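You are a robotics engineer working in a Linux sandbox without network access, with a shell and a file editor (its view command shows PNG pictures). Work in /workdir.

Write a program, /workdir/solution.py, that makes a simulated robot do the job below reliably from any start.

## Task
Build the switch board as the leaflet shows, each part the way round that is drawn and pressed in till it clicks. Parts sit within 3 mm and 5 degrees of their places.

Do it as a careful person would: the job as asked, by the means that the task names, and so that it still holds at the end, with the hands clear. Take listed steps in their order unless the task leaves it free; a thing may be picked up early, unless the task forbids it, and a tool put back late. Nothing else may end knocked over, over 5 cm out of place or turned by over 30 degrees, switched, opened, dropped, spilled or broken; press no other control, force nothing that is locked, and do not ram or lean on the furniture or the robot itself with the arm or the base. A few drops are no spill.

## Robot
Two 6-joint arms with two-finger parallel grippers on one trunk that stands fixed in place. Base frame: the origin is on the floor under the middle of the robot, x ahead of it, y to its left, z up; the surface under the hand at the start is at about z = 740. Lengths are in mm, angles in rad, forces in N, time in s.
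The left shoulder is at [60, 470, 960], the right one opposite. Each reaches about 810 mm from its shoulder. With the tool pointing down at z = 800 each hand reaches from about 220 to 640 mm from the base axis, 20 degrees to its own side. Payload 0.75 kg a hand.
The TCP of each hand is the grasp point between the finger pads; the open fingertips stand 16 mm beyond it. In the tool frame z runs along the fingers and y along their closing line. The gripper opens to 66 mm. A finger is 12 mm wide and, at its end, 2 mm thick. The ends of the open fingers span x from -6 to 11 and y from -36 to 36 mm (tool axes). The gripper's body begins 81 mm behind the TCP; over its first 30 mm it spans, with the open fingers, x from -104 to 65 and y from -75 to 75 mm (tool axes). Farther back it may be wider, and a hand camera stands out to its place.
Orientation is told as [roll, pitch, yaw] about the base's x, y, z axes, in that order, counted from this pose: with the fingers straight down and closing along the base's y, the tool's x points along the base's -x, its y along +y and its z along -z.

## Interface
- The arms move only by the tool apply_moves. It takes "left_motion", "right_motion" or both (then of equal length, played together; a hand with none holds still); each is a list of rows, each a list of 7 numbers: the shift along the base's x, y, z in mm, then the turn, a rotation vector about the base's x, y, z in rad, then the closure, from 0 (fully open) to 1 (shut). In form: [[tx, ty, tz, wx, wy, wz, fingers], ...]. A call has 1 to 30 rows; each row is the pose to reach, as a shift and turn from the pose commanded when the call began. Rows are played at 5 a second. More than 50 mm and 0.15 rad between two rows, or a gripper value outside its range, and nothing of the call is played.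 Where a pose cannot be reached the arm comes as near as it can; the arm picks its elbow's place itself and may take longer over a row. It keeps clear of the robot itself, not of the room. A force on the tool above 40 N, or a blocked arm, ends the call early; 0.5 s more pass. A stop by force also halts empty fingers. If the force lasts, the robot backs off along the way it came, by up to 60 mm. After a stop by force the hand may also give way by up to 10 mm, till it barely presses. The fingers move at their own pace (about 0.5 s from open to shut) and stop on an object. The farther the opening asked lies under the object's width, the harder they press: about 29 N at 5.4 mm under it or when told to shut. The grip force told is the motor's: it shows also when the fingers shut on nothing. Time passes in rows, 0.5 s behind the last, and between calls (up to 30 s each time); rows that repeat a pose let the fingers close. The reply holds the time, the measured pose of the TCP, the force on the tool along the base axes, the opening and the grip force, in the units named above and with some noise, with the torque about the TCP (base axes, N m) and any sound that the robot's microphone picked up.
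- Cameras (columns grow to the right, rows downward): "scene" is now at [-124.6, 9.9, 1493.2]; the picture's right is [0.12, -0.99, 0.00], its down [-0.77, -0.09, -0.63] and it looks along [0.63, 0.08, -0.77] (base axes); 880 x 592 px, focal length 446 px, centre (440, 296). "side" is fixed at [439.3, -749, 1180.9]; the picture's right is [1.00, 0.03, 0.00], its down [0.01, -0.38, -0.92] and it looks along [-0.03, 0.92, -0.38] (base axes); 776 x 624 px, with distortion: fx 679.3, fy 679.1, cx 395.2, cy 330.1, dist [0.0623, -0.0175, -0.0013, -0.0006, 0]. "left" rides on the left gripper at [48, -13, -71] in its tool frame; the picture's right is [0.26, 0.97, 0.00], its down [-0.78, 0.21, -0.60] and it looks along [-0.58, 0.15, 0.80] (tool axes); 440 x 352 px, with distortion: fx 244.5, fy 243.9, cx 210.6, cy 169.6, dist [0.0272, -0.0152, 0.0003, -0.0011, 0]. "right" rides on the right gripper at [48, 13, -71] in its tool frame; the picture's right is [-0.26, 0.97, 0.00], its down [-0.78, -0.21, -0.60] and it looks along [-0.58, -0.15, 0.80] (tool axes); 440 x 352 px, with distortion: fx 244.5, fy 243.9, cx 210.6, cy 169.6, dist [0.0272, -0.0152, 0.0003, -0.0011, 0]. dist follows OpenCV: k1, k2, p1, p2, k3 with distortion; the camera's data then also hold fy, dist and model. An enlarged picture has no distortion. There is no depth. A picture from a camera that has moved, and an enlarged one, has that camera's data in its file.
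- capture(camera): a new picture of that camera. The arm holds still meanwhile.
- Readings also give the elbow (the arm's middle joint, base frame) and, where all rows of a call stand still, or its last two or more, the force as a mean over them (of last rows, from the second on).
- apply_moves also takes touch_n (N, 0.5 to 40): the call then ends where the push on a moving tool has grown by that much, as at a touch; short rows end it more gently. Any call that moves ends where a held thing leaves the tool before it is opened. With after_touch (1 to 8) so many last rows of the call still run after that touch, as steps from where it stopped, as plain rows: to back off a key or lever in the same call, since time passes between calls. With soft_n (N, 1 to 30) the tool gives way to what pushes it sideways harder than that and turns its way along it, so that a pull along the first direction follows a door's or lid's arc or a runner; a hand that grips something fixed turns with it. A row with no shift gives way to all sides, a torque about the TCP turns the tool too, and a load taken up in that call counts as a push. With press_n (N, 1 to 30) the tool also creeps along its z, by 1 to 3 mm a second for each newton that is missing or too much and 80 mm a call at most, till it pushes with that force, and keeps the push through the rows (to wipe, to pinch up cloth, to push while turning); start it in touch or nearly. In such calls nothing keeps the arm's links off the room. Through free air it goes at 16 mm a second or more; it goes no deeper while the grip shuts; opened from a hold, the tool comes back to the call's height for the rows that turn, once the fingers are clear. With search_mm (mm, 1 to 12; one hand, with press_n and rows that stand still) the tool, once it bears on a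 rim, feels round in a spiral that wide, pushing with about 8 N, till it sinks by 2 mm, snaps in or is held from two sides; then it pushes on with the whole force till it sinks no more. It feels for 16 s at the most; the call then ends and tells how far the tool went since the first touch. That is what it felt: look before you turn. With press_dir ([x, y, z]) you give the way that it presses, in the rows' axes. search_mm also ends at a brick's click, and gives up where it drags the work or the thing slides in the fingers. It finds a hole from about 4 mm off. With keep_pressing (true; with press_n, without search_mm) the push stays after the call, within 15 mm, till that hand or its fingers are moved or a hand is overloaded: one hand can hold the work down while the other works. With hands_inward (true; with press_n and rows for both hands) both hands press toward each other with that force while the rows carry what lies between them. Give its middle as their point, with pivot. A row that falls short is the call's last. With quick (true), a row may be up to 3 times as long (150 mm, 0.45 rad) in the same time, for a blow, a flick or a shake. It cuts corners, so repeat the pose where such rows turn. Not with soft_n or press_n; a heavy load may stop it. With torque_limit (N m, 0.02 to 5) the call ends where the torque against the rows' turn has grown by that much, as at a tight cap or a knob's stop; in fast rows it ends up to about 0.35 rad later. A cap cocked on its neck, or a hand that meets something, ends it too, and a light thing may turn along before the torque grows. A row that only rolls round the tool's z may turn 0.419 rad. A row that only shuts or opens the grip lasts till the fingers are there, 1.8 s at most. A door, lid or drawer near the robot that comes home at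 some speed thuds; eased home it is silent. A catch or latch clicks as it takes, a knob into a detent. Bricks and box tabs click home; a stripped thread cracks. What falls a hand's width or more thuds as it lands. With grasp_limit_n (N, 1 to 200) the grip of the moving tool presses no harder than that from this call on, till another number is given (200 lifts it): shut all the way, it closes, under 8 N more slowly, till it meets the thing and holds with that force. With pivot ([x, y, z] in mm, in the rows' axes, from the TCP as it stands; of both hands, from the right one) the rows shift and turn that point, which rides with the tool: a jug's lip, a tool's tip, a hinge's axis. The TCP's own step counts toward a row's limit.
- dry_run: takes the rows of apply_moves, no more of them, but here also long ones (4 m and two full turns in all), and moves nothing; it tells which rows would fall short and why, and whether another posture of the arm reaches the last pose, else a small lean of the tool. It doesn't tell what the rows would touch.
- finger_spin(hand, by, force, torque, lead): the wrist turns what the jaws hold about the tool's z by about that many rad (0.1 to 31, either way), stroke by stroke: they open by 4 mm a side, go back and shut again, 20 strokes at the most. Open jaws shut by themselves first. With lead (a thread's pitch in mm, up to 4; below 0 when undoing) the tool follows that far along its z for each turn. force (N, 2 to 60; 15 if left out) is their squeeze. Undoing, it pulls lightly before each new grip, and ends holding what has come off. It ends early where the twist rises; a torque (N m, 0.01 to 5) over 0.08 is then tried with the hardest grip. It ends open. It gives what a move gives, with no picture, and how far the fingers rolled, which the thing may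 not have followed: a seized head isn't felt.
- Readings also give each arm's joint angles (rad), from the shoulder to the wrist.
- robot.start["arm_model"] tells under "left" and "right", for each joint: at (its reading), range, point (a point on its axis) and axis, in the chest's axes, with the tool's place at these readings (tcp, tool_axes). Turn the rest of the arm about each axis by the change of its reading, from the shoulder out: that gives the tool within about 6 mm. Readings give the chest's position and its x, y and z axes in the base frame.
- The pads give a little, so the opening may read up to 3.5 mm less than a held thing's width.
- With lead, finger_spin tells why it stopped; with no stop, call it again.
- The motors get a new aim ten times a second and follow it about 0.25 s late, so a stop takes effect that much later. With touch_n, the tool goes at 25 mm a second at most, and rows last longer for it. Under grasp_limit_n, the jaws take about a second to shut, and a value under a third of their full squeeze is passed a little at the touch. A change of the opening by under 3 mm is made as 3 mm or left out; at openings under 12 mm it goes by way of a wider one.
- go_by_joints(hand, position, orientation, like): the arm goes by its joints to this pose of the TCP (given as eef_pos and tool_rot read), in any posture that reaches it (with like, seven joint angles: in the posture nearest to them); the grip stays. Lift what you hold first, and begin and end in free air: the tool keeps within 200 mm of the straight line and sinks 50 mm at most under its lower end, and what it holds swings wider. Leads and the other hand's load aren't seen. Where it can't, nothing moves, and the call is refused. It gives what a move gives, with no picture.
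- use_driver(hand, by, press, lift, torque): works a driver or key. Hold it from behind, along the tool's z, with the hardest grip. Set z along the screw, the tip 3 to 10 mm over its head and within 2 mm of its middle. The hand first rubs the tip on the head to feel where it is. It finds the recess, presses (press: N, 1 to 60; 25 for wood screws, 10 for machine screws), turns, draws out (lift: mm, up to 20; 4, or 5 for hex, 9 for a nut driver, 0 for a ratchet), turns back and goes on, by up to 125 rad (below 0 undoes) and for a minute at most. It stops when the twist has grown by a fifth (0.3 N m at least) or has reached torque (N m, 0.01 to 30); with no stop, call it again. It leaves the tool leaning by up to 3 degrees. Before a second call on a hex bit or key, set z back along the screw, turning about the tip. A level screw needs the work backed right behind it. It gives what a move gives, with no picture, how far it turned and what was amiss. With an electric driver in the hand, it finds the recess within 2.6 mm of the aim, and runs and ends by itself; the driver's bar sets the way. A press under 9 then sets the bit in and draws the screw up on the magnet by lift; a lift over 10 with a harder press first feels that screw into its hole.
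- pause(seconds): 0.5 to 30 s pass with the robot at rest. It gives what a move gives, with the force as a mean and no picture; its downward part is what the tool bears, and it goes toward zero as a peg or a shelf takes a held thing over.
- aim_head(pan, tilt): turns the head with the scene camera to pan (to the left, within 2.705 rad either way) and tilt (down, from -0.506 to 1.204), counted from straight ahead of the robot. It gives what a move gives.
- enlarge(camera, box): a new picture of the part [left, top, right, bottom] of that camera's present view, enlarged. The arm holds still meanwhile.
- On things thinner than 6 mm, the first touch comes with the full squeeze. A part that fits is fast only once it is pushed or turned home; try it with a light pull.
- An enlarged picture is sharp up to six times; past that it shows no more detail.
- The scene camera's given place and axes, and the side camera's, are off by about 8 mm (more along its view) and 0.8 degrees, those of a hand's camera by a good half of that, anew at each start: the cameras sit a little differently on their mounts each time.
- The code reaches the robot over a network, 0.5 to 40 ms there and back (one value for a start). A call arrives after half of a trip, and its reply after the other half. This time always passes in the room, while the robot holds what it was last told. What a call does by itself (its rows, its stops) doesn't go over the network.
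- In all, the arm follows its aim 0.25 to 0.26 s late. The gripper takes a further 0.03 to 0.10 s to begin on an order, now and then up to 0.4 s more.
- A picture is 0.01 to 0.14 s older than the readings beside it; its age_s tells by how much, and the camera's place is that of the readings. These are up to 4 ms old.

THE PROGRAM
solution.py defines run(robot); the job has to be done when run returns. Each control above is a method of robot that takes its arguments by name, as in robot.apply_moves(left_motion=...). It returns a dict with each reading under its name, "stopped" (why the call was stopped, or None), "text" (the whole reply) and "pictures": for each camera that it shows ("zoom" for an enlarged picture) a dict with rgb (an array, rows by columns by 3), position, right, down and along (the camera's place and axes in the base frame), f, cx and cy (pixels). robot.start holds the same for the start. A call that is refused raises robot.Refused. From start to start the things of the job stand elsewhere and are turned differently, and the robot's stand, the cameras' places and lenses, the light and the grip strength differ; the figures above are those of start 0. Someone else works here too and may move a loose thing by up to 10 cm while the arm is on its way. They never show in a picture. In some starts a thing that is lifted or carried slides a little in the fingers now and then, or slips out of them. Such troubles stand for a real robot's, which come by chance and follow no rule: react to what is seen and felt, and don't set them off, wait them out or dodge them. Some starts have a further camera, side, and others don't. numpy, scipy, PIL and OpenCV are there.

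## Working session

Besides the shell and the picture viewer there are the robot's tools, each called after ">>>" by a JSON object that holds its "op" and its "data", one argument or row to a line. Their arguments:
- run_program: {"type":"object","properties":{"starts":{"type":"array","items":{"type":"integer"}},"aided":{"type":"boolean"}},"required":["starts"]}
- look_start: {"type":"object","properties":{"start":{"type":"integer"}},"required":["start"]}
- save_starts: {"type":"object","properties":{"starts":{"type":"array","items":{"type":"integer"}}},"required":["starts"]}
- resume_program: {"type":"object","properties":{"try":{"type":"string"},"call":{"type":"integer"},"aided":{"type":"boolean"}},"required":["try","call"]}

Start 0 reads:
time_s: 0.0
left_eef_pos: [323.3, 145.5, 1011.9]
left_tool_rot: [0.009, 0.007, 0.0]
left_contact_force: [0.3, 0.0, 0.3]
left_torque: [0.02, 0.01, -0.02]
left_opening: 66.0
left_grip_force: 0.0
left_joint angles: [0.89, 0.213, 0.0, 1.456, 0.0, 1.485, 0.888]
left_elbow: [136.0, 376.1, 1241.1]
right_eef_pos: [333.9, -117.0, 1003.4]
right_tool_rot: [-0.01, 0.006, 0.0]
right_contact_force: [-0.4, -0.2, -0.4]
right_torque: [-0.02, 0.05, -0.02]
right_opening: 66.0
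right_grip_force: 0.0
right_joint angles: [0.911, 0.316, 0.0, 1.332, -0.002, 1.504, 0.911]
right_elbow: [151.9, -351.0, 1227.1]
chest position: [-0.0, -0.0, 960.0]
chest axes: [[1.0, 0.0004, 0.0], [-0.0004, 1.0, 0.0], [0.0, 0.0, 1.0]]
head pan, tilt: [0.12, 0.885]
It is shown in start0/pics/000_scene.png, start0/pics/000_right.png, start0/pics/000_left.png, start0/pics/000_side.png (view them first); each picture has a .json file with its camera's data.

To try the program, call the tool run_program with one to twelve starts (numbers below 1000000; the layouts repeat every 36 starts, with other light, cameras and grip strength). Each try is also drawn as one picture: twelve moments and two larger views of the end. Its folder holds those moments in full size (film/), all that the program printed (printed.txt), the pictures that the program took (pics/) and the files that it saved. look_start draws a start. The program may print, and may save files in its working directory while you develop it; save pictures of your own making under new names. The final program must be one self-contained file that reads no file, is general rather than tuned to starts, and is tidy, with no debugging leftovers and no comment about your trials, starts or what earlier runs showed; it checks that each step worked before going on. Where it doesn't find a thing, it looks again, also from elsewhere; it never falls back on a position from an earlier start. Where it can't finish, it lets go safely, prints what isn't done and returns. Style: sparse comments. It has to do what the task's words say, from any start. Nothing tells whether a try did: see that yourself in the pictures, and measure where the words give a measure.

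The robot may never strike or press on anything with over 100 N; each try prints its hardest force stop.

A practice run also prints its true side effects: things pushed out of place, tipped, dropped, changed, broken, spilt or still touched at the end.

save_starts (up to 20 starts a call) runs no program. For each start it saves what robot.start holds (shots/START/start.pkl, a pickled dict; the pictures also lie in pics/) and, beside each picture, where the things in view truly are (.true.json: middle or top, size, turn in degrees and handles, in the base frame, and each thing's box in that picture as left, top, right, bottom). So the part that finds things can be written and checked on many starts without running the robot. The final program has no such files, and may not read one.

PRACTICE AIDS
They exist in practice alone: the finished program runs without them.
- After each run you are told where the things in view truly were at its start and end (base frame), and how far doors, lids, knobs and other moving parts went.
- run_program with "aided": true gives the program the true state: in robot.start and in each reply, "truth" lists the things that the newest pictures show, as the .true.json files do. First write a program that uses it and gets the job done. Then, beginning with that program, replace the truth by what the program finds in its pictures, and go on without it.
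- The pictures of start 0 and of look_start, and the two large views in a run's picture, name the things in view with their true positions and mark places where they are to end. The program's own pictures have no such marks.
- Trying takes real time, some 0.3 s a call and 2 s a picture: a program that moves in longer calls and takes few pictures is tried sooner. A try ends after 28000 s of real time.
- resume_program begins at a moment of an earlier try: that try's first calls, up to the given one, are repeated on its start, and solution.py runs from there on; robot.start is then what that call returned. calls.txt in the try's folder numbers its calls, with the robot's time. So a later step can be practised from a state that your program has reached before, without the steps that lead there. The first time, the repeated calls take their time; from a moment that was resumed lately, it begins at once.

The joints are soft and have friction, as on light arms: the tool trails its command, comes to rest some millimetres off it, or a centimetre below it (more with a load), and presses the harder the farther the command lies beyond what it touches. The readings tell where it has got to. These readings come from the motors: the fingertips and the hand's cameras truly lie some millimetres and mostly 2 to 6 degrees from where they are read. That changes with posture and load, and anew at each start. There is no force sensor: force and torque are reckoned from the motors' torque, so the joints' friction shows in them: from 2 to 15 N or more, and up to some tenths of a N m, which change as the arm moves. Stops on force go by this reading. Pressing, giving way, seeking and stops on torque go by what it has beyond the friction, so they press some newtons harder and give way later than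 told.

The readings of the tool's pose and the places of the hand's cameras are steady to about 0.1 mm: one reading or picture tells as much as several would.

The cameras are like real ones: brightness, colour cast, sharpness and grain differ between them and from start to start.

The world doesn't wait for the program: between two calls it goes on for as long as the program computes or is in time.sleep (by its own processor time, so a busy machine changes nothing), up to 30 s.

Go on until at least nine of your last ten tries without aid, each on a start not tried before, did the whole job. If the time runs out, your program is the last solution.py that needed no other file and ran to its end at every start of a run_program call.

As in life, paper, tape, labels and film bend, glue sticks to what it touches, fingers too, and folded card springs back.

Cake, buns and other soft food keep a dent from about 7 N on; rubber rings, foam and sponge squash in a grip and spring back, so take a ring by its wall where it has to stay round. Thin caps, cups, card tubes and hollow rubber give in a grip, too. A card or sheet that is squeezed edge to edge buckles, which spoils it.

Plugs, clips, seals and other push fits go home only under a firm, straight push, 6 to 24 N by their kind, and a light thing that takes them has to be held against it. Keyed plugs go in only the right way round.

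```bash
cd /workdir; ls -laR . | head -50; cat start0/pics/*.json; nproc; free -g; python3 -V
```

```text
.:
total 16
drwxr-xr-x  4 agent agent 4096 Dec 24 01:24 .
drwxr-xr-x 22 root  root  4096 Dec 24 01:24 ..
drwxr-xr-x  2 agent agent 4096 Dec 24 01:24 pics
drwxr-xr-x  3 agent agent 4096 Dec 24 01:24 start0

./pics:
total 8
drwxr-xr-x 2 agent agent 4096 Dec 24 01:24 .
drwxr-xr-x 4 agent agent 4096 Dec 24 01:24 ..

./start0:
total 12
drwxr-xr-x 3 agent agent 4096 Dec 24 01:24 .
drwxr-xr-x 4 agent agent 4096 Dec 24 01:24 ..
drwxr-xr-x 2 agent agent 4096 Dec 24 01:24 pics

./start0/pics:
total 1920
drwxr-xr-x 2 agent agent   4096 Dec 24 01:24 .
drwxr-xr-x 3 agent agent   4096 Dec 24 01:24 ..
-rw-r--r-- 1 agent agent    275 Jan  1  1970 000_left.json
-rw-r--r-- 1 agent agent 260142 Jan  1  1970 000_left.png
-rw-r--r-- 1 agent agent    277 Jan  1  1970 000_right.json
-rw-r--r-- 1 agent agent 208863 Jan  1  1970 000_right.png
-rw-r--r-- 1 agent agent    194 Jan  1  1970 000_scene.json
-rw-r--r-- 1 agent agent 738936 Jan  1  1970 000_scene.png
-rw-r--r-- 1 agent agent    275 Jan  1  1970 000_side.json
-rw-r--r-- 1 agent agent 726618 Jan  1  1970 000_side.png
{"position": [275.6, 132.4, 1082.4], "right": [-0.2572, 0.9663, 0.0098], "down": [0.7789, 0.2012, 0.5939], "along": [0.5719, 0.1604, -0.8045], "f": 244.5, "cx": 210.6, "cy": 169.6, "fy": 243.9, "dist": [0.0272, -0.0152, 0.0003, -0.0011, 0], "model": "radial", "age_s": 0.041}{"position": [286.6, -103.5, 1075.3], "right": [0.255, 0.9668, -0.0108], "down": [0.7785, -0.1987, 0.5954], "along": [0.5735, -0.1603, -0.8034], "f": 244.5, "cx": 210.6, "cy": 169.6, "fy": 243.9, "dist": [0.0272, -0.0152, 0.0003, -0.0011, 0], "model": "radial", "age_s": 0.019}{"position": [-124.6, 9.9, 1493.2], "right": [0.1209, -0.9927, 0.0], "down":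 [-0.7677, -0.0935, -0.634], "along": [0.6293, 0.0766, -0.7733], "f": 445.7, "cx": 440.0, "cy": 296.0, "age_s": 0.044}{"position": [439.3, -749.0, 1180.9], "right": [0.9995, 0.0303, 0.0], "down": [0.0116, -0.3818, -0.9242], "along": [-0.028, 0.9238, -0.3819], "f": 679.3, "cx": 395.2, "cy": 330.1, "fy": 679.1, "dist": [0.0623, -0.0175, -0.0013, -0.0006, 0], "model": "radial", "age_s": 0.032}2
               total        used        free      shared  buff/cache   available
Mem:               3           0           3           0           0           3
Swap:              0           0           0
Python 3.13.15
```

View /workdir/start0/pics/000_scene.png

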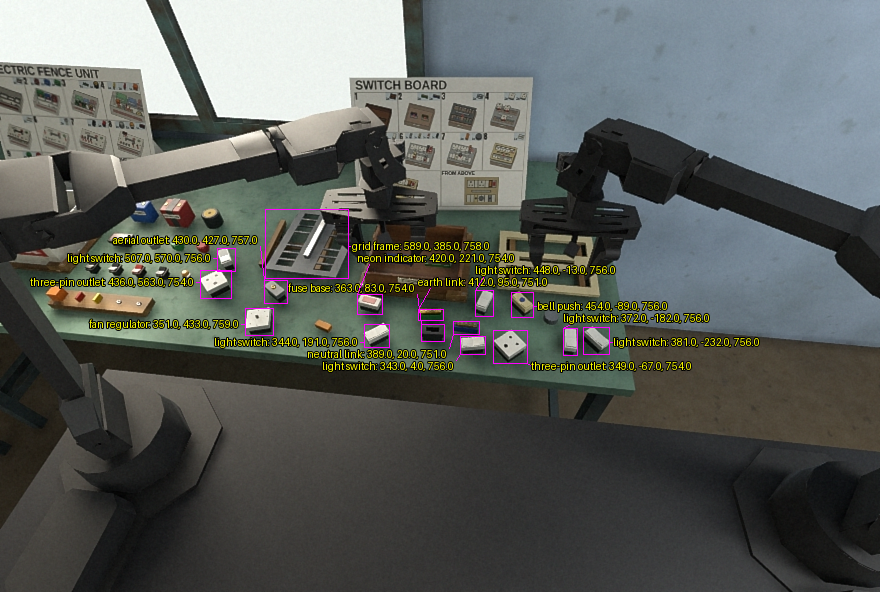

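View /workdir/start0/pics/000_right.png

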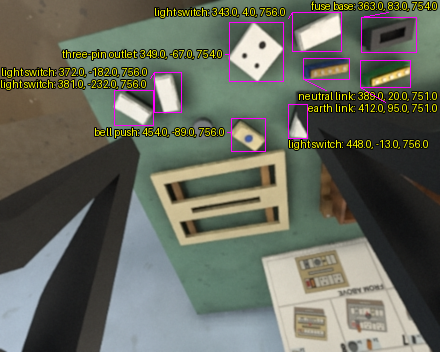

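View /workdir/start0/pics/000_left.png

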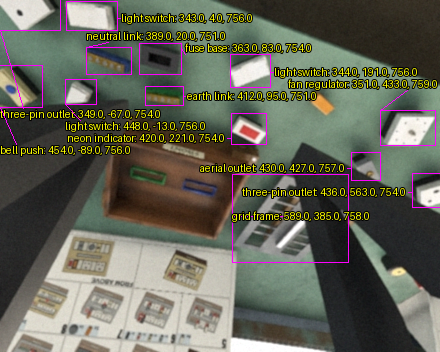

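View /workdir/start0/pics/000_side.png

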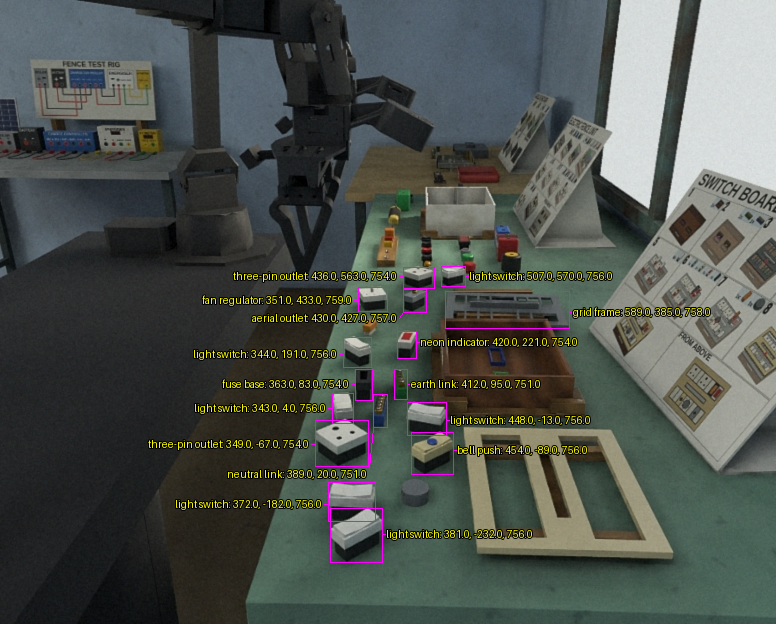

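>>> {"op": "save_starts", "data": {
  "starts": [0,1,2,3,4,5,6,7,8,9,10,11,12,13,14,15,16,17]
}}

```text
shots/0: start.pkl, pics/000_scene.true.json, pics/000_right.true.json, pics/000_left.true.json, pics/000_side.true.json
shots/1: start.pkl, pics/000_scene.true.json, pics/000_right.true.json, pics/000_left.true.json, pics/000_side.true.json
shots/2: start.pkl, pics/000_scene.true.json, pics/000_right.true.json, pics/000_left.true.json, pics/000_side.true.json
shots/3: start.pkl, pics/000_scene.true.json, pics/000_right.true.json, pics/000_left.true.json, pics/000_side.true.json
shots/4: start.pkl, pics/000_scene.true.json, pics/000_right.true.json, pics/000_left.true.json, pics/000_side.true.json
shots/5: start.pkl, pics/000_scene.true.json, pics/000_right.true.json, pics/000_left.true.json, pics/000_side.true.json
shots/6: start.pkl, pics/000_scene.true.json, pics/000_right.true.json, pics/000_left.true.json, pics/000_side.true.json
shots/7: start.pkl, pics/000_scene.true.json, pics/000_right.true.json, pics/000_left.true.json, pics/000_side.true.json
shots/8: start.pkl, pics/000_scene.true.json, pics/000_right.true.json, pics/000_left.true.json, pics/000_side.true.json
shots/9: start.pkl, pics/000_scene.true.json, pics/000_right.true.json, pics/000_left.true.json, pics/000_side.true.json
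shots/10: start.pkl, pics/000_scene.true.json, pics/000_right.true.json, pics/000_left.true.json, pics/000_side.true.json
shots/11: start.pkl, pics/000_scene.true.json, pics/000_right.true.json, pics/000_left.true.json, pics/000_side.true.json
shots/12: start.pkl, pics/000_scene.true.json, pics/000_right.true.json, pics/000_left.true.json, pics/000_side.true.json
shots/13: start.pkl, pics/000_scene.true.json, pics/000_right.true.json, pics/000_left.true.json, pics/000_side.true.json
shots/14: start.pkl, pics/000_scene.true.json, pics/000_right.true.json, pics/000_left.true.json, pics/000_side.true.json
shots/15: start.pkl, pics/000_scene.true.json, pics/000_right.true.json, pics/000_left.true.json, pics/000_side.true.json
shots/16: start.pkl, pics/000_scene.true.json, pics/000_right.true.json, pics/000_left.true.json, pics/000_side.true.json
shots/17: start.pkl, pics/000_scene.true.json, pics/000_right.true.json, pics/000_left.true.json, pics/000_side.true.json
```

>>> {"op": "look_start", "data": {
  "start": 1
}}

```text
time_s: 0.0
left_eef_pos: [326.3, 262.3, 1064.1]
left_tool_rot: [0.007, 0.007, -0.002]
left_contact_force: [0.5, -0.4, 0.2]
left_torque: [-0.01, 0.02, 0.05]
left_opening: 65.9
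left_grip_force: 0.1
left_joint angles: [0.663, -0.065, 0.0, 1.634, -0.002, 1.583, 0.66]
left_elbow: [91.0, 445.0, 1263.1]
right_eef_pos: [349.6, -55.5, 1006.6]
right_tool_rot: [-0.009, 0.008, 0.004]
right_contact_force: [0.2, 0.1, -0.2]
right_torque: [-0.02, 0.03, 0.01]
right_opening: 65.9
right_grip_force: 0.1
right_joint angles: [0.96, 0.555, 0.0, 0.939, 0.002, 1.66, 0.956]
right_elbow: [179.9, -299.0, 1183.1]
chest position: [-0.0, -0.0, 960.0]
chest axes: [[1.0, 0.0004, 0.0], [-0.0004, 1.0, 0.0], [0.0, 0.0, 1.0]]
head pan, tilt: [0.354, 0.904]
pictures: runs/002_start1/pics/000_scene.png, runs/002_start1/pics/000_right.png, runs/002_start1/pics/000_left.png, runs/002_start1/pics/000_side.png
```

```bash
cd /workdir; cat shots/0/pics/000_scene.true.json; echo; python3 -c "
import pickle
d=pickle.load(open('shots/0/start.pkl','rb'))
for k,v in d.items():
    if k=='pictures':
        for c,p in v.items(): print(c,{a:(b if a!='rgb' else b.shape) for a,b in p.items()})
    else: print(k,v)
"; pip list 2>/dev/null; which gcc g++ cc clang
```

```text
{"time_s": 0.0, "things": [{"name": "neutral link", "centre": [389.0, 20.0, 751.0], "size": [50.0, 14.0, 22.0], "yaw": -92.0, "tilt": 0, "foot_top_z": [740.0, 762.0], "box": [453, 321, 479, 334]}, {"name": "earth link", "centre": [412.0, 95.0, 751.0], "size": [50.0, 14.0, 22.0], "yaw": -82.0, "tilt": 0, "foot_top_z": [740.0, 762.0], "box": [418, 309, 443, 320]}, {"name": "grid frame", "centre": [589.0, 385.0, 758.0], "size": [204.0, 166.0, 23.0], "yaw": 176.0, "tilt": 2, "foot_top_z": [744.0, 772.0], "box": [265, 209, 348, 278]}, {"name": "three-pin outlet", "centre": [436.0, 563.0, 754.0], "size": [44.0, 44.0, 29.0], "yaw": 136.0, "tilt": 0, "foot_top_z": [740.0, 769.0], "box": [200, 270, 231, 298]}, {"name": "three-pin outlet",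 "centre": [349.0, -67.0, 754.0], "size": [44.0, 44.0, 29.0], "yaw": 42.0, "tilt": 0, "foot_top_z": [740.0, 769.0], "box": [493, 330, 527, 363]}, {"name": "fan regulator", "centre": [351.0, 433.0, 759.0], "size": [44.0, 44.0, 39.0], "yaw": 107.0, "tilt": 0, "foot_top_z": [740.0, 779.0], "box": [245, 308, 273, 335]}, {"name": "light switch", "centre": [507.0, 570.0, 756.0], "size": [22.0, 44.0, 32.0], "yaw": 126.0, "tilt": 0, "foot_top_z": [740.0, 772.0], "box": [217, 248, 235, 271]}, {"name": "light switch", "centre": [344.0, 191.0, 756.0], "size": [22.0, 44.0, 32.0], "yaw": 39.0, "tilt": 0, "foot_top_z": [740.0, 772.0], "box": [364, 324, 389, 347]}, {"name": "light switch", "centre": [343.0, 4.0, 756.0], "size": [22.0, 44.0, 32.0], "yaw": -168.0, "tilt": 0, "foot_top_z": [740.0, 772.0], "box": [460, 336, 485, 354]}, {"name": "light switch", "centre": [448.0, -13.0, 756.0], "size": [22.0, 44.0, 32.0], "yaw": -108.0, "tilt": 0, "foot_top_z": [740.0, 772.0], "box": [475, 290, 493, 316]}, {"name": "light switch", "centre": [381.0, -232.0, 756.0], "size": [22.0, 44.0, 32.0], "yaw": 132.0, "tilt": 0, "foot_top_z": [740.0, 772.0], "box": [583, 327, 609, 354]}, {"name": "light switch", "centre": [372.0, -182.0, 756.0], "size": [22.0, 44.0, 32.0], "yaw": -92.0, "tilt": 0, "foot_top_z": [740.0, 772.0], "box": [563, 328, 577, 355]}, {"name": "fuse base", "centre": [363.0, 83.0, 754.0], "size": [22.0, 44.0, 29.0], "yaw": -177.0, "tilt": 0, "foot_top_z": [740.0, 769.0], "box": [421, 324, 444, 341]}, {"name": "neon indicator", "centre": [420.0, 221.0, 754.0], "size": [22.0, 44.0, 29.0], "yaw": -11.0, "tilt": 0, "foot_top_z": [740.0, 769.0], "box": [357, 294, 382, 314]}, {"name": "bell push", "centre": [454.0, -89.0, 756.0], "size": [22.0, 44.0, 32.0], "yaw": 132.0, "tilt": 0, "foot_top_z":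 [740.0, 772.0], "box": [511, 292, 533, 317]}, {"name": "aerial outlet", "centre": [430.0, 427.0, 757.0], "size": [22.0, 44.0, 34.0], "yaw": -34.0, "tilt": 0, "foot_top_z": [740.0, 774.0], "box": [264, 280, 287, 303]}]}
stopped None
text time_s: 0.0
left_eef_pos: [323.3, 145.5, 1011.9]
left_tool_rot: [0.009, 0.007, 0.0]
left_contact_force: [0.3, 0.0, 0.3]
left_torque: [0.02, 0.01, -0.02]
left_opening: 66.0
left_grip_force: 0.0
left_joint angles: [0.89, 0.213, 0.0, 1.456, 0.0, 1.485, 0.888]
left_elbow: [136.0, 376.1, 1241.1]
right_eef_pos: [333.9, -117.0, 1003.4]
right_tool_rot: [-0.01, 0.006, 0.0]
right_contact_force: [-0.4, -0.2, -0.4]
right_torque: [-0.02, 0.05, -0.02]
right_opening: 66.0
right_grip_force: 0.0
right_joint angles: [0.911, 0.316, 0.0, 1.332, -0.002, 1.504, 0.911]
right_elbow: [151.9, -351.0, 1227.1]
chest position: [-0.0, -0.0, 960.0]
chest axes: [[1.0, 0.0004, 0.0], [-0.0004, 1.0, 0.0], [0.0, 0.0, 1.0]]
head pan, tilt: [0.12, 0.885]
time_s 0.0
left_eef_pos [323.3, 145.5, 1011.9]
left_tool_rot [0.009, 0.007, 0.0]
left_contact_force [0.3, 0.0, 0.3]
left_torque [0.02, 0.01, -0.02]
left_opening 66.0
left_grip_force 0.0
left_joint angles [0.89, 0.213, 0.0, 1.456, 0.0, 1.485, 0.888]
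left_elbow [136.0, 376.1, 1241.1]
right_eef_pos [333.9, -117.0, 1003.4]
right_tool_rot [-0.01, 0.006, 0.0]
right_contact_force [-0.4, -0.2, -0.4]
right_torque [-0.02, 0.05, -0.02]
right_opening 66.0
right_grip_force 0.0
right_joint angles [0.911, 0.316, 0.0, 1.332, -0.002, 1.504, 0.911]
right_elbow [151.9, -351.0, 1227.1]
chest position [-0.0, -0.0, 960.0]
chest axes [[1.0, 0.0004, 0.0], [-0.0004, 1.0, 0.0], [0.0, 0.0, 1.0]]
head pan, tilt [0.12, 0.885]
scene {'position': array([-124.6,    9.9, 1493.2]), 'right': array([ 0.1209, -0.9927,  0.    ]), 'down': array([-0.7677, -0.0935, -0.634 ]), 'along': array([ 0.6293,  0.0766, -0.7733]), 'f': 445.7, 'cx': 440.0, 'cy': 296.0, 'age_s': 0.044, 'rgb': (592, 880, 3)}
right {'position': array([ 286.6, -103.5, 1075.3]), 'right': array([ 0.255 ,  0.9668, -0.0108]), 'down': array([ 0.7785, -0.1987,  0.5954]), 'along': array([ 0.5735, -0.1603, -0.8034]), 'f': 244.5, 'cx': 210.6, 'cy': 169.6, 'fy': 243.9, 'dist': array([ 0.0272, -0.0152,  0.0003, -0.0011,  0.    ]), 'model': 'radial', 'age_s': 0.019, 'rgb': (352, 440, 3)}
left {'position': array([ 275.6,  132.4, 1082.4]), 'right': array([-0.2572,  0.9663,  0.0098]), 'down': array([0.7789, 0.2012, 0.5939]), 'along': array([ 0.5719,  0.1604, -0.8045]), 'f': 244.5, 'cx': 210.6, 'cy': 169.6, 'fy': 243.9, 'dist': array([ 0.0272, -0.0152,  0.0003, -0.0011,  0.    ]), 'model': 'radial', 'age_s': 0.041, 'rgb': (352, 440, 3)}
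side {'position': array([ 439.3, -749. , 1180.9]), 'right': array([0.9995, 0.0303, 0.    ]), 'down': array([ 0.0116, -0.3818, -0.9242]), 'along': array([-0.028 ,  0.9238, -0.3819]), 'f': 679.3, 'cx': 395.2, 'cy': 330.1, 'fy': 679.1, 'dist': array([ 0.0623, -0.0175, -0.0013, -0.0006,  0.    ]), 'model': 'radial', 'age_s': 0.032, 'rgb': (624, 776, 3)}
arm_model {'left': {'at': [0.88925, 0.2131, 0.0, 1.45508, 0.00017, 1.48562, 0.88855], 'range': [[-3.05433, 3.05433], [-1.81514, 1.22173], [0.0, 0.0], [0.03491, 3.10669], [-3.05433, 3.05433], [-1.8326, 2.19911], [-3.05433, 3.05433]], 'point': [[60.0, 470.0, -48.1], [60.0, 470.0, 0.0], [60.0, 470.0, 0.0], [136.6, 375.5, 280.6], [262.0, 220.9, 261.2], [324.7, 143.6, 251.4], [323.9, 144.6, 146.7]], 'axis': [[0.0, 0.0, -1.0], [0.7767, 0.6299, 0.0], [0.0, 0.0, 0.0], [0.7767, 0.6299, 0.0], [-0.6269, 0.773, 0.0972], [0.7766, 0.6299, -0.0002], [0.0078, -0.0093, 0.9999]], 'slides': [False, False, False, False, False, False, False], 'tcp': [323.2, 145.5, 51.7], 'tool_axes': [[-1.0, 0.0, 0.007], [0.0001, 1.0, 0.0093], [-0.007, 0.0093, -0.9999]]}, 'right': {'at': [0.91159, 0.3166, 0.0, 1.33204, -0.00105, 1.50465, 0.91159], 'range': [[-3.05433, 3.05433], [-1.81514, 1.22173], [0.0, 0.0], [0.03491, 3.10669], [-3.05433, 3.05433], [-1.8326, 2.19911], [-3.05433, 3.05433]], 'point': [[60.0, -470.0, -48.0], [60.0, -470.0, 0.0], [60.0, -470.0, 0.0], [151.9, -351.4, 266.5], [274.0, -193.8, 251.0], [335.1, -115.0, 243.2], [334.4, -116.1, 138.5]], 'axis': [[0.0, 0.0, 1.0], [-0.7904, 0.6126, 0.0], [0.0, 0.0, 0.0], [-0.7904, 0.6126, 0.0], [0.6107, 0.788, -0.0777], [-0.7905, 0.6125, -0.001], [-0.0063, -0.0098, -0.9999]], 'slides': [False, False, False, False, False, False, False], 'tcp': [333.9, -117.0, 43.5], 'tool_axes': [[-1.0, 0.0008, 0.0055], [0.0008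, 1.0, -0.0098], [-0.0055, -0.0098, -0.9999]]}}which: no gcc in (/usr/local/sbin:/usr/local/bin:/usr/sbin:/usr/bin:/sbin:/bin)
which: no g++ in (/usr/local/sbin:/usr/local/bin:/usr/sbin:/usr/bin:/sbin:/bin)
which: no cc in (/usr/local/sbin:/usr/local/bin:/usr/sbin:/usr/bin:/sbin:/bin)
which: no clang in (/usr/local/sbin:/usr/local/bin:/usr/sbin:/usr/bin:/sbin:/bin)
```

View /workdir/runs/002_start1/pics/000_scene.png

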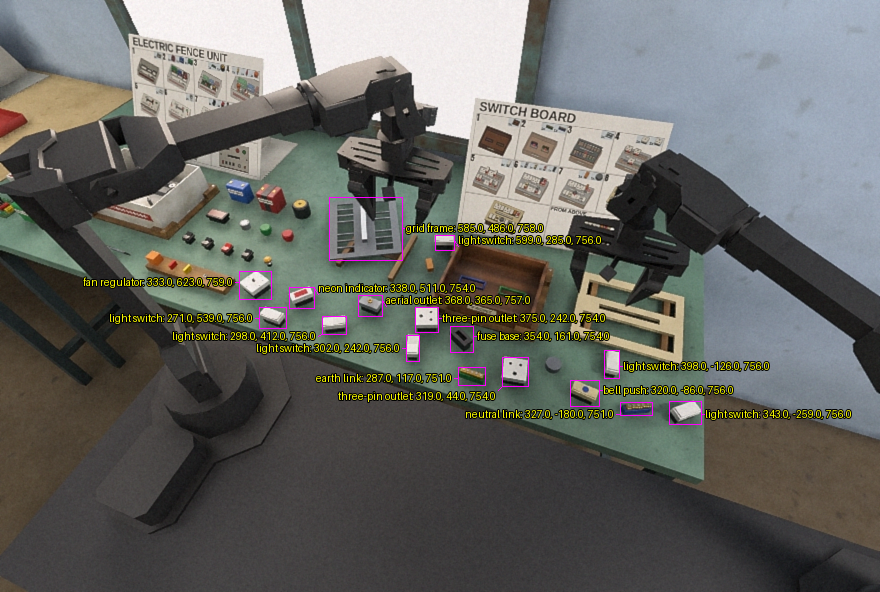

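>>> {"op": "save_starts", "data": {
  "starts": [18,19,20,21,22,23,24,25,26,27,28,29,30,31,32,33,34,35]
}}

```text
shots/18: start.pkl, pics/000_scene.true.json, pics/000_right.true.json, pics/000_left.true.json, pics/000_side.true.json
shots/19: start.pkl, pics/000_scene.true.json, pics/000_right.true.json, pics/000_left.true.json, pics/000_side.true.json
shots/20: start.pkl, pics/000_scene.true.json, pics/000_right.true.json, pics/000_left.true.json, pics/000_side.true.json
shots/21: start.pkl, pics/000_scene.true.json, pics/000_right.true.json, pics/000_left.true.json, pics/000_side.true.json
shots/22: start.pkl, pics/000_scene.true.json, pics/000_right.true.json, pics/000_left.true.json, pics/000_side.true.json
shots/23: start.pkl, pics/000_scene.true.json, pics/000_right.true.json, pics/000_left.true.json, pics/000_side.true.json
shots/24: start.pkl, pics/000_scene.true.json, pics/000_right.true.json, pics/000_left.true.json, pics/000_side.true.json
shots/25: start.pkl, pics/000_scene.true.json, pics/000_right.true.json, pics/000_left.true.json, pics/000_side.true.json
shots/26: start.pkl, pics/000_scene.true.json, pics/000_right.true.json, pics/000_left.true.json, pics/000_side.true.json
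shots/27: start.pkl, pics/000_scene.true.json, pics/000_right.true.json, pics/000_left.true.json, pics/000_side.true.json
shots/28: start.pkl, pics/000_scene.true.json, pics/000_right.true.json, pics/000_left.true.json, pics/000_side.true.json
shots/29: start.pkl, pics/000_scene.true.json, pics/000_right.true.json, pics/000_left.true.json, pics/000_side.true.json
shots/30: start.pkl, pics/000_scene.true.json, pics/000_right.true.json, pics/000_left.true.json, pics/000_side.true.json
shots/31: start.pkl, pics/000_scene.true.json, pics/000_right.true.json, pics/000_left.true.json, pics/000_side.true.json
shots/32: start.pkl, pics/000_scene.true.json, pics/000_right.true.json, pics/000_left.true.json, pics/000_side.true.json
shots/33: start.pkl, pics/000_scene.true.json, pics/000_right.true.json, pics/000_left.true.json, pics/000_side.true.json
shots/34: start.pkl, pics/000_scene.true.json, pics/000_right.true.json, pics/000_left.true.json, pics/000_side.true.json
shots/35: start.pkl, pics/000_scene.true.json, pics/000_right.true.json, pics/000_left.true.json, pics/000_side.true.json
```

```bash
cd /workdir; python3 -c "
import numpy, scipy, cv2, PIL; print(numpy.__version__, scipy.__version__, cv2.__version__, PIL.__version__)
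import importlib.metadata as m
print([d.metadata['Name'] for d in m.distributions()])
"
python3 - <<'E'
import json,glob,pickle,collections
for s in range(36):
    things={}
    for f in glob.glob(f'shots/{s}/pics/*.true.json'):
        for t in json.load(open(f))['things']:
            things[(t['name'],tuple(t['centre']))]=t
    d=pickle.load(open(f'shots/{s}/start.pkl','rb'))
    c=collections.Counter(k[0] for k in things)
    xs=[k[1][0] for k in things if k[0]!='grid frame'];ys=[k[1][1] for k in things if k[0]!='grid frame']
    print(s,len(things),min(xs),max(xs),min(ys),max(ys),[(t['name'],t['centre'],t['yaw'],t['tilt'],t['foot_top_z'],t['size']) for k,t in things.items() if k[0] not in ('neutral link','earth link','three-pin outlet','fan regulator','light switch','fuse base','neon indicator','bell push','aerial outlet')], min(t['foot_top_z'][0] for t in things.values()), d['pictures']['scene']['f'],d['pictures']['left']['f'],list(d['pictures']))
E
cat > solution.py <<'E'
import numpy as np, pickle
def run(robot):
    s=robot.start
    print(s.get('truth'))
    L=np.array([300,560,1050])-np.array(s['left_eef_pos']); R=np.array([300,-560,1050])-np.array(s['right_eef_pos'])
    n=14
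    r=robot.apply_moves(left_motion=[[*(L*(i+1)/n),0,0,0,0] for i in range(n)],right_motion=[[*(R*(i+1)/n),0,0,0,0] for i in range(n)])
    print(r['text']); print(list(r['pictures']))
    r=robot.capture(camera='scene'); print(r['text'])
    for b in ([340,70,545,215],[345,85,445,152],[435,85,535,152],[345,125,445,192],[435,125,535,192],[345,150,445,217],[435,150,535,217],[250,190,380,290],[350,210,490,305],[490,215,620,305],[340,280,480,370],[460,280,620,380],[180,230,330,345]):
        r=robot.enlarge(camera='scene',box=b)
        print(r['text'], {k:(v if k!='rgb' else v.shape) for k,v in r['pictures']['zoom'].items()})
E
```

```text
2.3.5 1.16.1 4.12.0 12.3.0
['opencv-python-headless', 'PyOpenGL', 'scipy', 'pillow', 'fsspec', 'numpy', 'absl-py', 'glfw', 'mujoco', 'etils', 'typing_extensions', 'importlib_resources', 'zipp']
0 16 343.0 507.0 -232.0 570.0 [('grid frame', [589.0, 385.0, 758.0], 176.0, 2, [744.0, 772.0], [204.0, 166.0, 23.0])] 740.0 445.7 244.5 ['scene', 'right', 'left', 'side']
1 16 271.0 599.0 -259.0 623.0 [('grid frame', [585.0, 486.0, 758.0], -152.0, 0, [747.0, 770.0], [204.0, 166.0, 23.0])] 740.0 455.1 244.5 ['scene', 'right', 'left', 'side']
2 16 323.0 501.0 -401.0 426.0 [('grid frame', [578.0, 279.0, 758.0], -90.0, 0, [747.0, 770.0], [204.0, 166.0, 23.0])] 740.0 364.1 244.5 ['scene', 'right', 'left', 'side']
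3 16 292.0 577.0 -373.0 372.0 [('grid frame', [584.0, 323.0, 758.0], -23.0, 2, [742.0, 774.0], [204.0, 166.0, 23.0])] 740.0 344.1 244.5 ['scene', 'right', 'left', 'side']
4 16 314.0 462.0 -411.0 427.0 [('grid frame', [580.0, 275.0, 758.0], -90.0, 0, [747.0, 770.0], [204.0, 166.0, 23.0])] 740.0 424.5 244.5 ['scene', 'right', 'left', 'side']
5 16 289.0 474.0 -338.0 487.0 [('grid frame', [528.0, 305.0, 758.0], -89.0, 0, [747.0, 770.0], [204.0, 166.0, 23.0])] 740.0 357.8 244.5 ['scene', 'right', 'left', 'side']
6 16 328.0 452.0 -206.0 552.0 [('grid frame', [609.0, 395.0, 758.0], -90.0, 0, [747.0, 770.0], [204.0, 166.0, 23.0])] 740.0 344.2 244.5 ['scene', 'right', 'left', 'side']
7 16 281.0 667.0 -654.0 230.0 [('grid frame', [565.0, 44.0, 758.0], -85.0, 0, [747.0, 770.0], [204.0, 166.0, 23.0])] 740.0 365.7 244.5 ['scene', 'right', 'left', 'side']
8 16 332.0 498.0 -226.0 657.0 [('grid frame', [634.0, 543.0, 758.0], 170.0, 0, [747.0, 770.0], [204.0, 166.0, 23.0])] 740.0 330.7 244.5 ['scene', 'right', 'left', 'side']
9 16 282.0 581.0 -235.0 502.0 [('grid frame', [530.0, 425.0, 758.0], -90.0, 0, [747.0, 770.0], [204.0, 166.0, 23.0])] 740.0 360.2 244.5 ['scene', 'right', 'left', 'side']
10 16 386.0 680.0 -349.0 350.0 [('grid frame', [577.0, 430.0, 756.0], -178.0, 4, [739.0, 773.0], [204.0, 166.0, 23.0])] 739.0 421.1 244.5 ['scene', 'right', 'left', 'side']
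11 16 288.0 556.0 -238.0 373.0 [('grid frame', [597.0, 504.0, 758.0], 161.0, 5, [737.0, 778.0], [204.0, 166.0, 23.0])] 737.0 440.2 244.5 ['scene', 'right', 'left', 'side']
12 16 324.0 614.0 -338.0 365.0 [('grid frame', [614.0, 308.0, 758.0], -90.0, 0, [747.0, 770.0], [204.0, 166.0, 23.0])] 740.0 370.4 244.5 ['scene', 'right', 'left', 'side']
13 16 367.0 599.0 -323.0 492.0 [('grid frame', [630.0, 325.0, 758.0], -90.0, 0, [747.0, 770.0], [204.0, 166.0, 23.0])] 740.0 453.2 244.5 ['scene', 'right', 'left', 'side']
14 16 378.0 496.0 -263.0 530.0 [('grid frame', [629.0, 366.0, 758.0], 100.0, 0, [747.0, 770.0], [204.0, 166.0, 23.0])] 740.0 335.4 244.5 ['scene', 'right', 'left', 'side']
15 16 273.0 458.0 -137.0 619.0 [('grid frame', [530.0, 475.0, 758.0], -90.0, 0, [747.0, 770.0], [204.0, 166.0, 23.0])] 740.0 351.6 244.5 ['scene', 'right', 'left', 'side']
16 16 286.0 562.0 -311.0 463.0 [('grid frame', [530.0, 375.0, 758.0], -90.0, 0, [747.0, 770.0], [204.0, 166.0, 23.0])] 740.0 406.9 244.5 ['scene', 'right', 'left', 'side']
17 16 276.0 405.0 -290.0 478.0 [('grid frame', [528.0, 355.0, 758.0], -88.0, 0, [747.0, 770.0], [204.0, 166.0, 23.0])] 740.0 343.5 244.5 ['scene', 'right', 'left', 'side']
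18 16 323.0 661.0 -251.0 462.0 [('grid frame', [613.0, 441.0, 758.0], -92.0, 0, [747.0, 770.0], [204.0, 166.0, 23.0])] 740.0 352.0 244.5 ['scene', 'right', 'left', 'side']
19 16 285.0 504.0 -238.0 567.0 [('grid frame', [540.0, 470.0, 758.0], 8.0, 2, [743.0, 773.0], [204.0, 166.0, 23.0])] 740.0 402.5 244.5 ['scene', 'right', 'left', 'side']
20 16 332.0 454.0 -335.0 459.0 [('grid frame', [572.0, 317.0, 758.0], 72.0, 0, [747.0, 770.0], [204.0, 166.0, 23.0])] 740.0 408.9 244.5 ['scene', 'right', 'left', 'side']
21 16 322.0 581.0 -360.0 449.0 [('grid frame', [580.0, 275.0, 758.0], -90.0, 0, [747.0, 770.0], [204.0, 166.0, 23.0])] 740.0 343.9 244.5 ['scene', 'right', 'left', 'side']
22 16 302.0 535.0 -382.0 437.0 [('grid frame', [596.0, 349.0, 758.0], 173.0, 5, [739.0, 778.0], [204.0, 166.0, 23.0])] 739.0 347.4 244.5 ['scene', 'right', 'left', 'side']
23 16 331.0 574.0 -112.0 618.0 [('grid frame', [580.0, 475.0, 758.0], -90.0, 0, [747.0, 770.0], [204.0, 166.0, 23.0])] 740.0 415.1 244.5 ['scene', 'right', 'left', 'side']
24 16 360.0 619.0 -221.0 596.0 [('grid frame', [626.0, 430.0, 758.0], -91.0, 0, [747.0, 770.0], [204.0, 166.0, 23.0])] 740.0 354.7 244.5 ['scene', 'right', 'left', 'side']
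25 16 296.0 542.0 -322.0 581.0 [('grid frame', [530.0, 364.0, 758.0], -89.0, 0, [747.0, 770.0], [204.0, 166.0, 23.0])] 740.0 443.7 244.5 ['scene', 'right', 'left', 'side']
26 16 339.0 603.0 -196.0 629.0 [('grid frame', [588.0, 573.0, 757.0], 180.0, 4, [739.0, 774.0], [204.0, 166.0, 23.0])] 739.0 359.5 244.5 ['scene', 'right', 'left', 'side']
27 16 287.0 610.0 -325.0 349.0 [('grid frame', [530.0, 325.0, 758.0], -90.0, 0, [747.0, 770.0], [204.0, 166.0, 23.0])] 740.0 389.9 244.5 ['scene', 'right', 'left', 'side']
28 16 329.0 541.0 -402.0 448.0 [('grid frame', [611.0, 287.0, 758.0], -92.0, 0, [747.0, 770.0], [204.0, 166.0, 23.0])] 740.0 364.9 244.5 ['scene', 'right', 'left', 'side']
29 16 309.0 669.0 -322.0 418.0 [('grid frame', [580.0, 325.0, 758.0], -90.0, 0, [747.0, 770.0], [204.0, 166.0, 23.0])] 740.0 336.5 244.5 ['scene', 'right', 'left', 'side']
30 16 383.0 652.0 -304.0 533.0 [('grid frame', [687.0, 423.0, 758.0], 14.0, 4, [738.0, 777.0], [204.0, 166.0, 23.0])] 738.0 374.4 244.5 ['scene', 'right', 'left', 'side']
31 16 381.0 511.0 -315.0 555.0 [('grid frame', [632.0, 385.0, 758.0], -88.0, 0, [747.0, 770.0], [204.0, 166.0, 23.0])] 740.0 396.4 244.5 ['scene', 'right', 'left', 'side']
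32 16 327.0 619.0 -374.0 468.0 [('grid frame', [578.0, 329.0, 758.0], -92.0, 0, [747.0, 770.0], [204.0, 166.0, 23.0])] 740.0 384.5 244.5 ['scene', 'right', 'left', 'side']
33 16 305.0 625.0 -339.0 464.0 [('grid frame', [579.0, 330.0, 758.0], -87.0, 0, [747.0, 770.0], [204.0, 166.0, 23.0])] 740.0 394.0 244.5 ['scene', 'right', 'left', 'side']
34 16 323.0 560.0 -330.0 396.0 [('grid frame', [742.0, 251.0, 754.0], 167.0, 2, [738.0, 771.0], [204.0, 166.0, 23.0])] 738.0 411.7 244.5 ['scene', 'right', 'left', 'side']
35 16 337.0 560.0 -375.0 480.0 [('grid frame', [582.0, 292.0, 758.0], -92.0, 0, [747.0, 770.0], [204.0, 166.0, 23.0])] 740.0 342.7 244.5 ['scene', 'right', 'left', 'side']
```

>>> {"op": "run_program", "data": {
  "starts": [0],
  "aided": true
}}

```text
start 0: the program ran to its end; ended at 4 s after 15 calls; force stops 0; side effects: none; picture: runs/004_start0/film.png
truly, at the start (base frame, mm): neutral link middle [389.0, 20.0, 751.0], turned -92.0 degrees; earth link middle [412.0, 95.0, 751.0], turned -82.0 degrees; grid frame middle [589.0, 385.0, 758.0], turned 176.0 degrees; three-pin outlet middle [436.0, 563.0, 754.0], turned 136.0 degrees; three-pin outlet middle [349.0, -67.0, 754.0], turned 42.0 degrees; fan regulator middle [351.0, 433.0, 759.0], turned 107.0 degrees; light switch middle [507.0, 570.0, 756.0], turned 126.0 degrees; light switch middle [344.0, 191.0, 756.0], turned 39.0 degrees; light switch middle [343.0, 4.0, 756.0], turned -168.0 degrees; light switch middle [448.0, -13.0, 756.0], turned -108.0 degrees; light switch middle [381.0, -232.0, 756.0], turned 132.0 degrees; light switch middle [372.0, -182.0, 756.0], turned -92.0 degrees; fuse base middle [363.0, 83.0, 754.0], turned -177.0 degrees; neon indicator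 middle [420.0, 221.0, 754.0], turned -11.0 degrees; bell push middle [454.0, -89.0, 756.0], turned 132.0 degrees; aerial outlet middle [430.0, 427.0, 757.0], turned -34.0 degrees
truly, at the end (base frame, mm): neutral link middle [389.0, 20.0, 751.0], turned -92.0 degrees; earth link middle [412.0, 95.0, 751.0], turned -82.0 degrees; grid frame middle [589.0, 385.0, 758.0], turned 176.0 degrees; three-pin outlet middle [436.0, 563.0, 754.0], turned 136.0 degrees; three-pin outlet middle [349.0, -67.0, 754.0], turned 42.0 degrees; fan regulator middle [351.0, 433.0, 759.0], turned 107.0 degrees; light switch middle [507.0, 570.0, 756.0], turned 126.0 degrees; light switch middle [344.0, 191.0, 756.0], turned 39.0 degrees; light switch middle [343.0, 4.0, 756.0], turned -168.0 degrees; light switch middle [448.0, -13.0, 756.0], turned -108.0 degrees; light switch middle [381.0, -232.0, 756.0], turned 132.0 degrees; light switch middle [372.0, -182.0, 756.0], turned -92.0 degrees; fuse base middle [363.0, 83.0, 754.0], turned -177.0 degrees; neon indicator middle [420.0, 221.0, 754.0], turned -11.0 degrees; bell push middle [454.0, -89.0, 756.0], turned 132.0 degrees; aerial outlet middle [430.0, 427.0, 757.0], turned -34.0 degrees
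3921.9, 'cx': 44.0, 'cy': 1506.0, 'age_s': 0.039, 'rgb': (592, 880, 3)}
8.80 times; it has an f, cx and cy of its own {'position': array([-124.6,   10. , 1493.2]), 'right': array([ 0.1205, -0.9927,  0.    ]), 'down': array([-0.7677, -0.0932, -0.634 ]), 'along': array([ 0.6294,  0.0764, -0.7733]), 'f': 3921.9, 'cx': 836.0, 'cy': 1286.0, 'age_s': 0.026, 'rgb': (592, 880, 3)}
8.80 times; it has an f, cx and cy of its own {'position': array([-124.6,   10. , 1493.2]), 'right': array([ 0.1205, -0.9927,  0.    ]), 'down': array([-0.7677, -0.0932, -0.634 ]), 'along': array([ 0.6294,  0.0764, -0.7733]), 'f': 3921.9, 'cx': 44.0, 'cy': 1286.0, 'age_s': 0.036, 'rgb': (592, 880, 3)}
5.92 times; it has an f, cx and cy of its own {'position': array([-124.6,   10. , 1493.2]), 'right': array([ 0.1205, -0.9927,  0.    ]), 'down': array([-0.7677, -0.0932, -0.634 ]), 'along': array([ 0.6294,  0.0764, -0.7733]), 'f': 2638.3, 'cx': 1180.0, 'cy': 627.5, 'age_s': 0.032, 'rgb': (592, 880, 3)}
6.23 times; it has an f, cx and cy of its own {'position': array([-124.6,   10. , 1493.2]), 'right': array([ 0.1205, -0.9927,  0.    ]), 'down': array([-0.7677, -0.0932, -0.634 ]), 'along': array([ 0.6294,  0.0764, -0.7733]), 'f': 2777.2, 'cx': 564.6, 'cy': 535.9, 'age_s': 0.019, 'rgb': (592, 880, 3)}
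6.58 times; it has an f, cx and cy of its own {'position': array([-124.6,   10. , 1493.2]), 'right': array([ 0.1205, -0.9927,  0.    ]), 'down': array([-0.7677, -0.0932, -0.634 ]), 'along': array([ 0.6294,  0.0764, -0.7733]), 'f': 2931.5, 'cx': -316.4, 'cy': 532.8, 'age_s': 0.016, 'rgb': (592, 880, 3)}
6.29 times; it has an f, cx and cy of its own {'position': array([-124.6,   10. , 1493.2]), 'right': array([ 0.1205, -0.9927,  0.    ]), 'down': array([-0.7677, -0.0932, -0.634 ]), 'along': array([ 0.6294,  0.0764, -0.7733]), 'f': 2801.3, 'cx': 628.6, 'cy': 113.7, 'age_s': 0.036, 'rgb': (592, 880, 3)}
5.50 times; it has an f, cx and cy of its own {'position': array([-124.6,   10. , 1493.2]), 'right': array([ 0.1205, -0.9927,  0.    ]), 'down': array([-0.7677, -0.0932, -0.634 ]), 'along': array([ 0.6294,  0.0764, -0.7733]), 'f': 2451.2, 'cx': -110.0, 'cy': 109.0, 'age_s': 0.033, 'rgb': (592, 880, 3)}
5.15 times; it has an f, cx and cy of its own {'position': array([-124.6,   10. , 1493.2]), 'right': array([ 0.1205, -0.9927,  0.    ]), 'down': array([-0.7677, -0.0932, -0.634 ]), 'along': array([ 0.6294,  0.0764, -0.7733]), 'f': 2294.2, 'cx': 1392.3, 'cy': 339.8, 'age_s': 0.02, 'rgb': (592, 880, 3)}
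```

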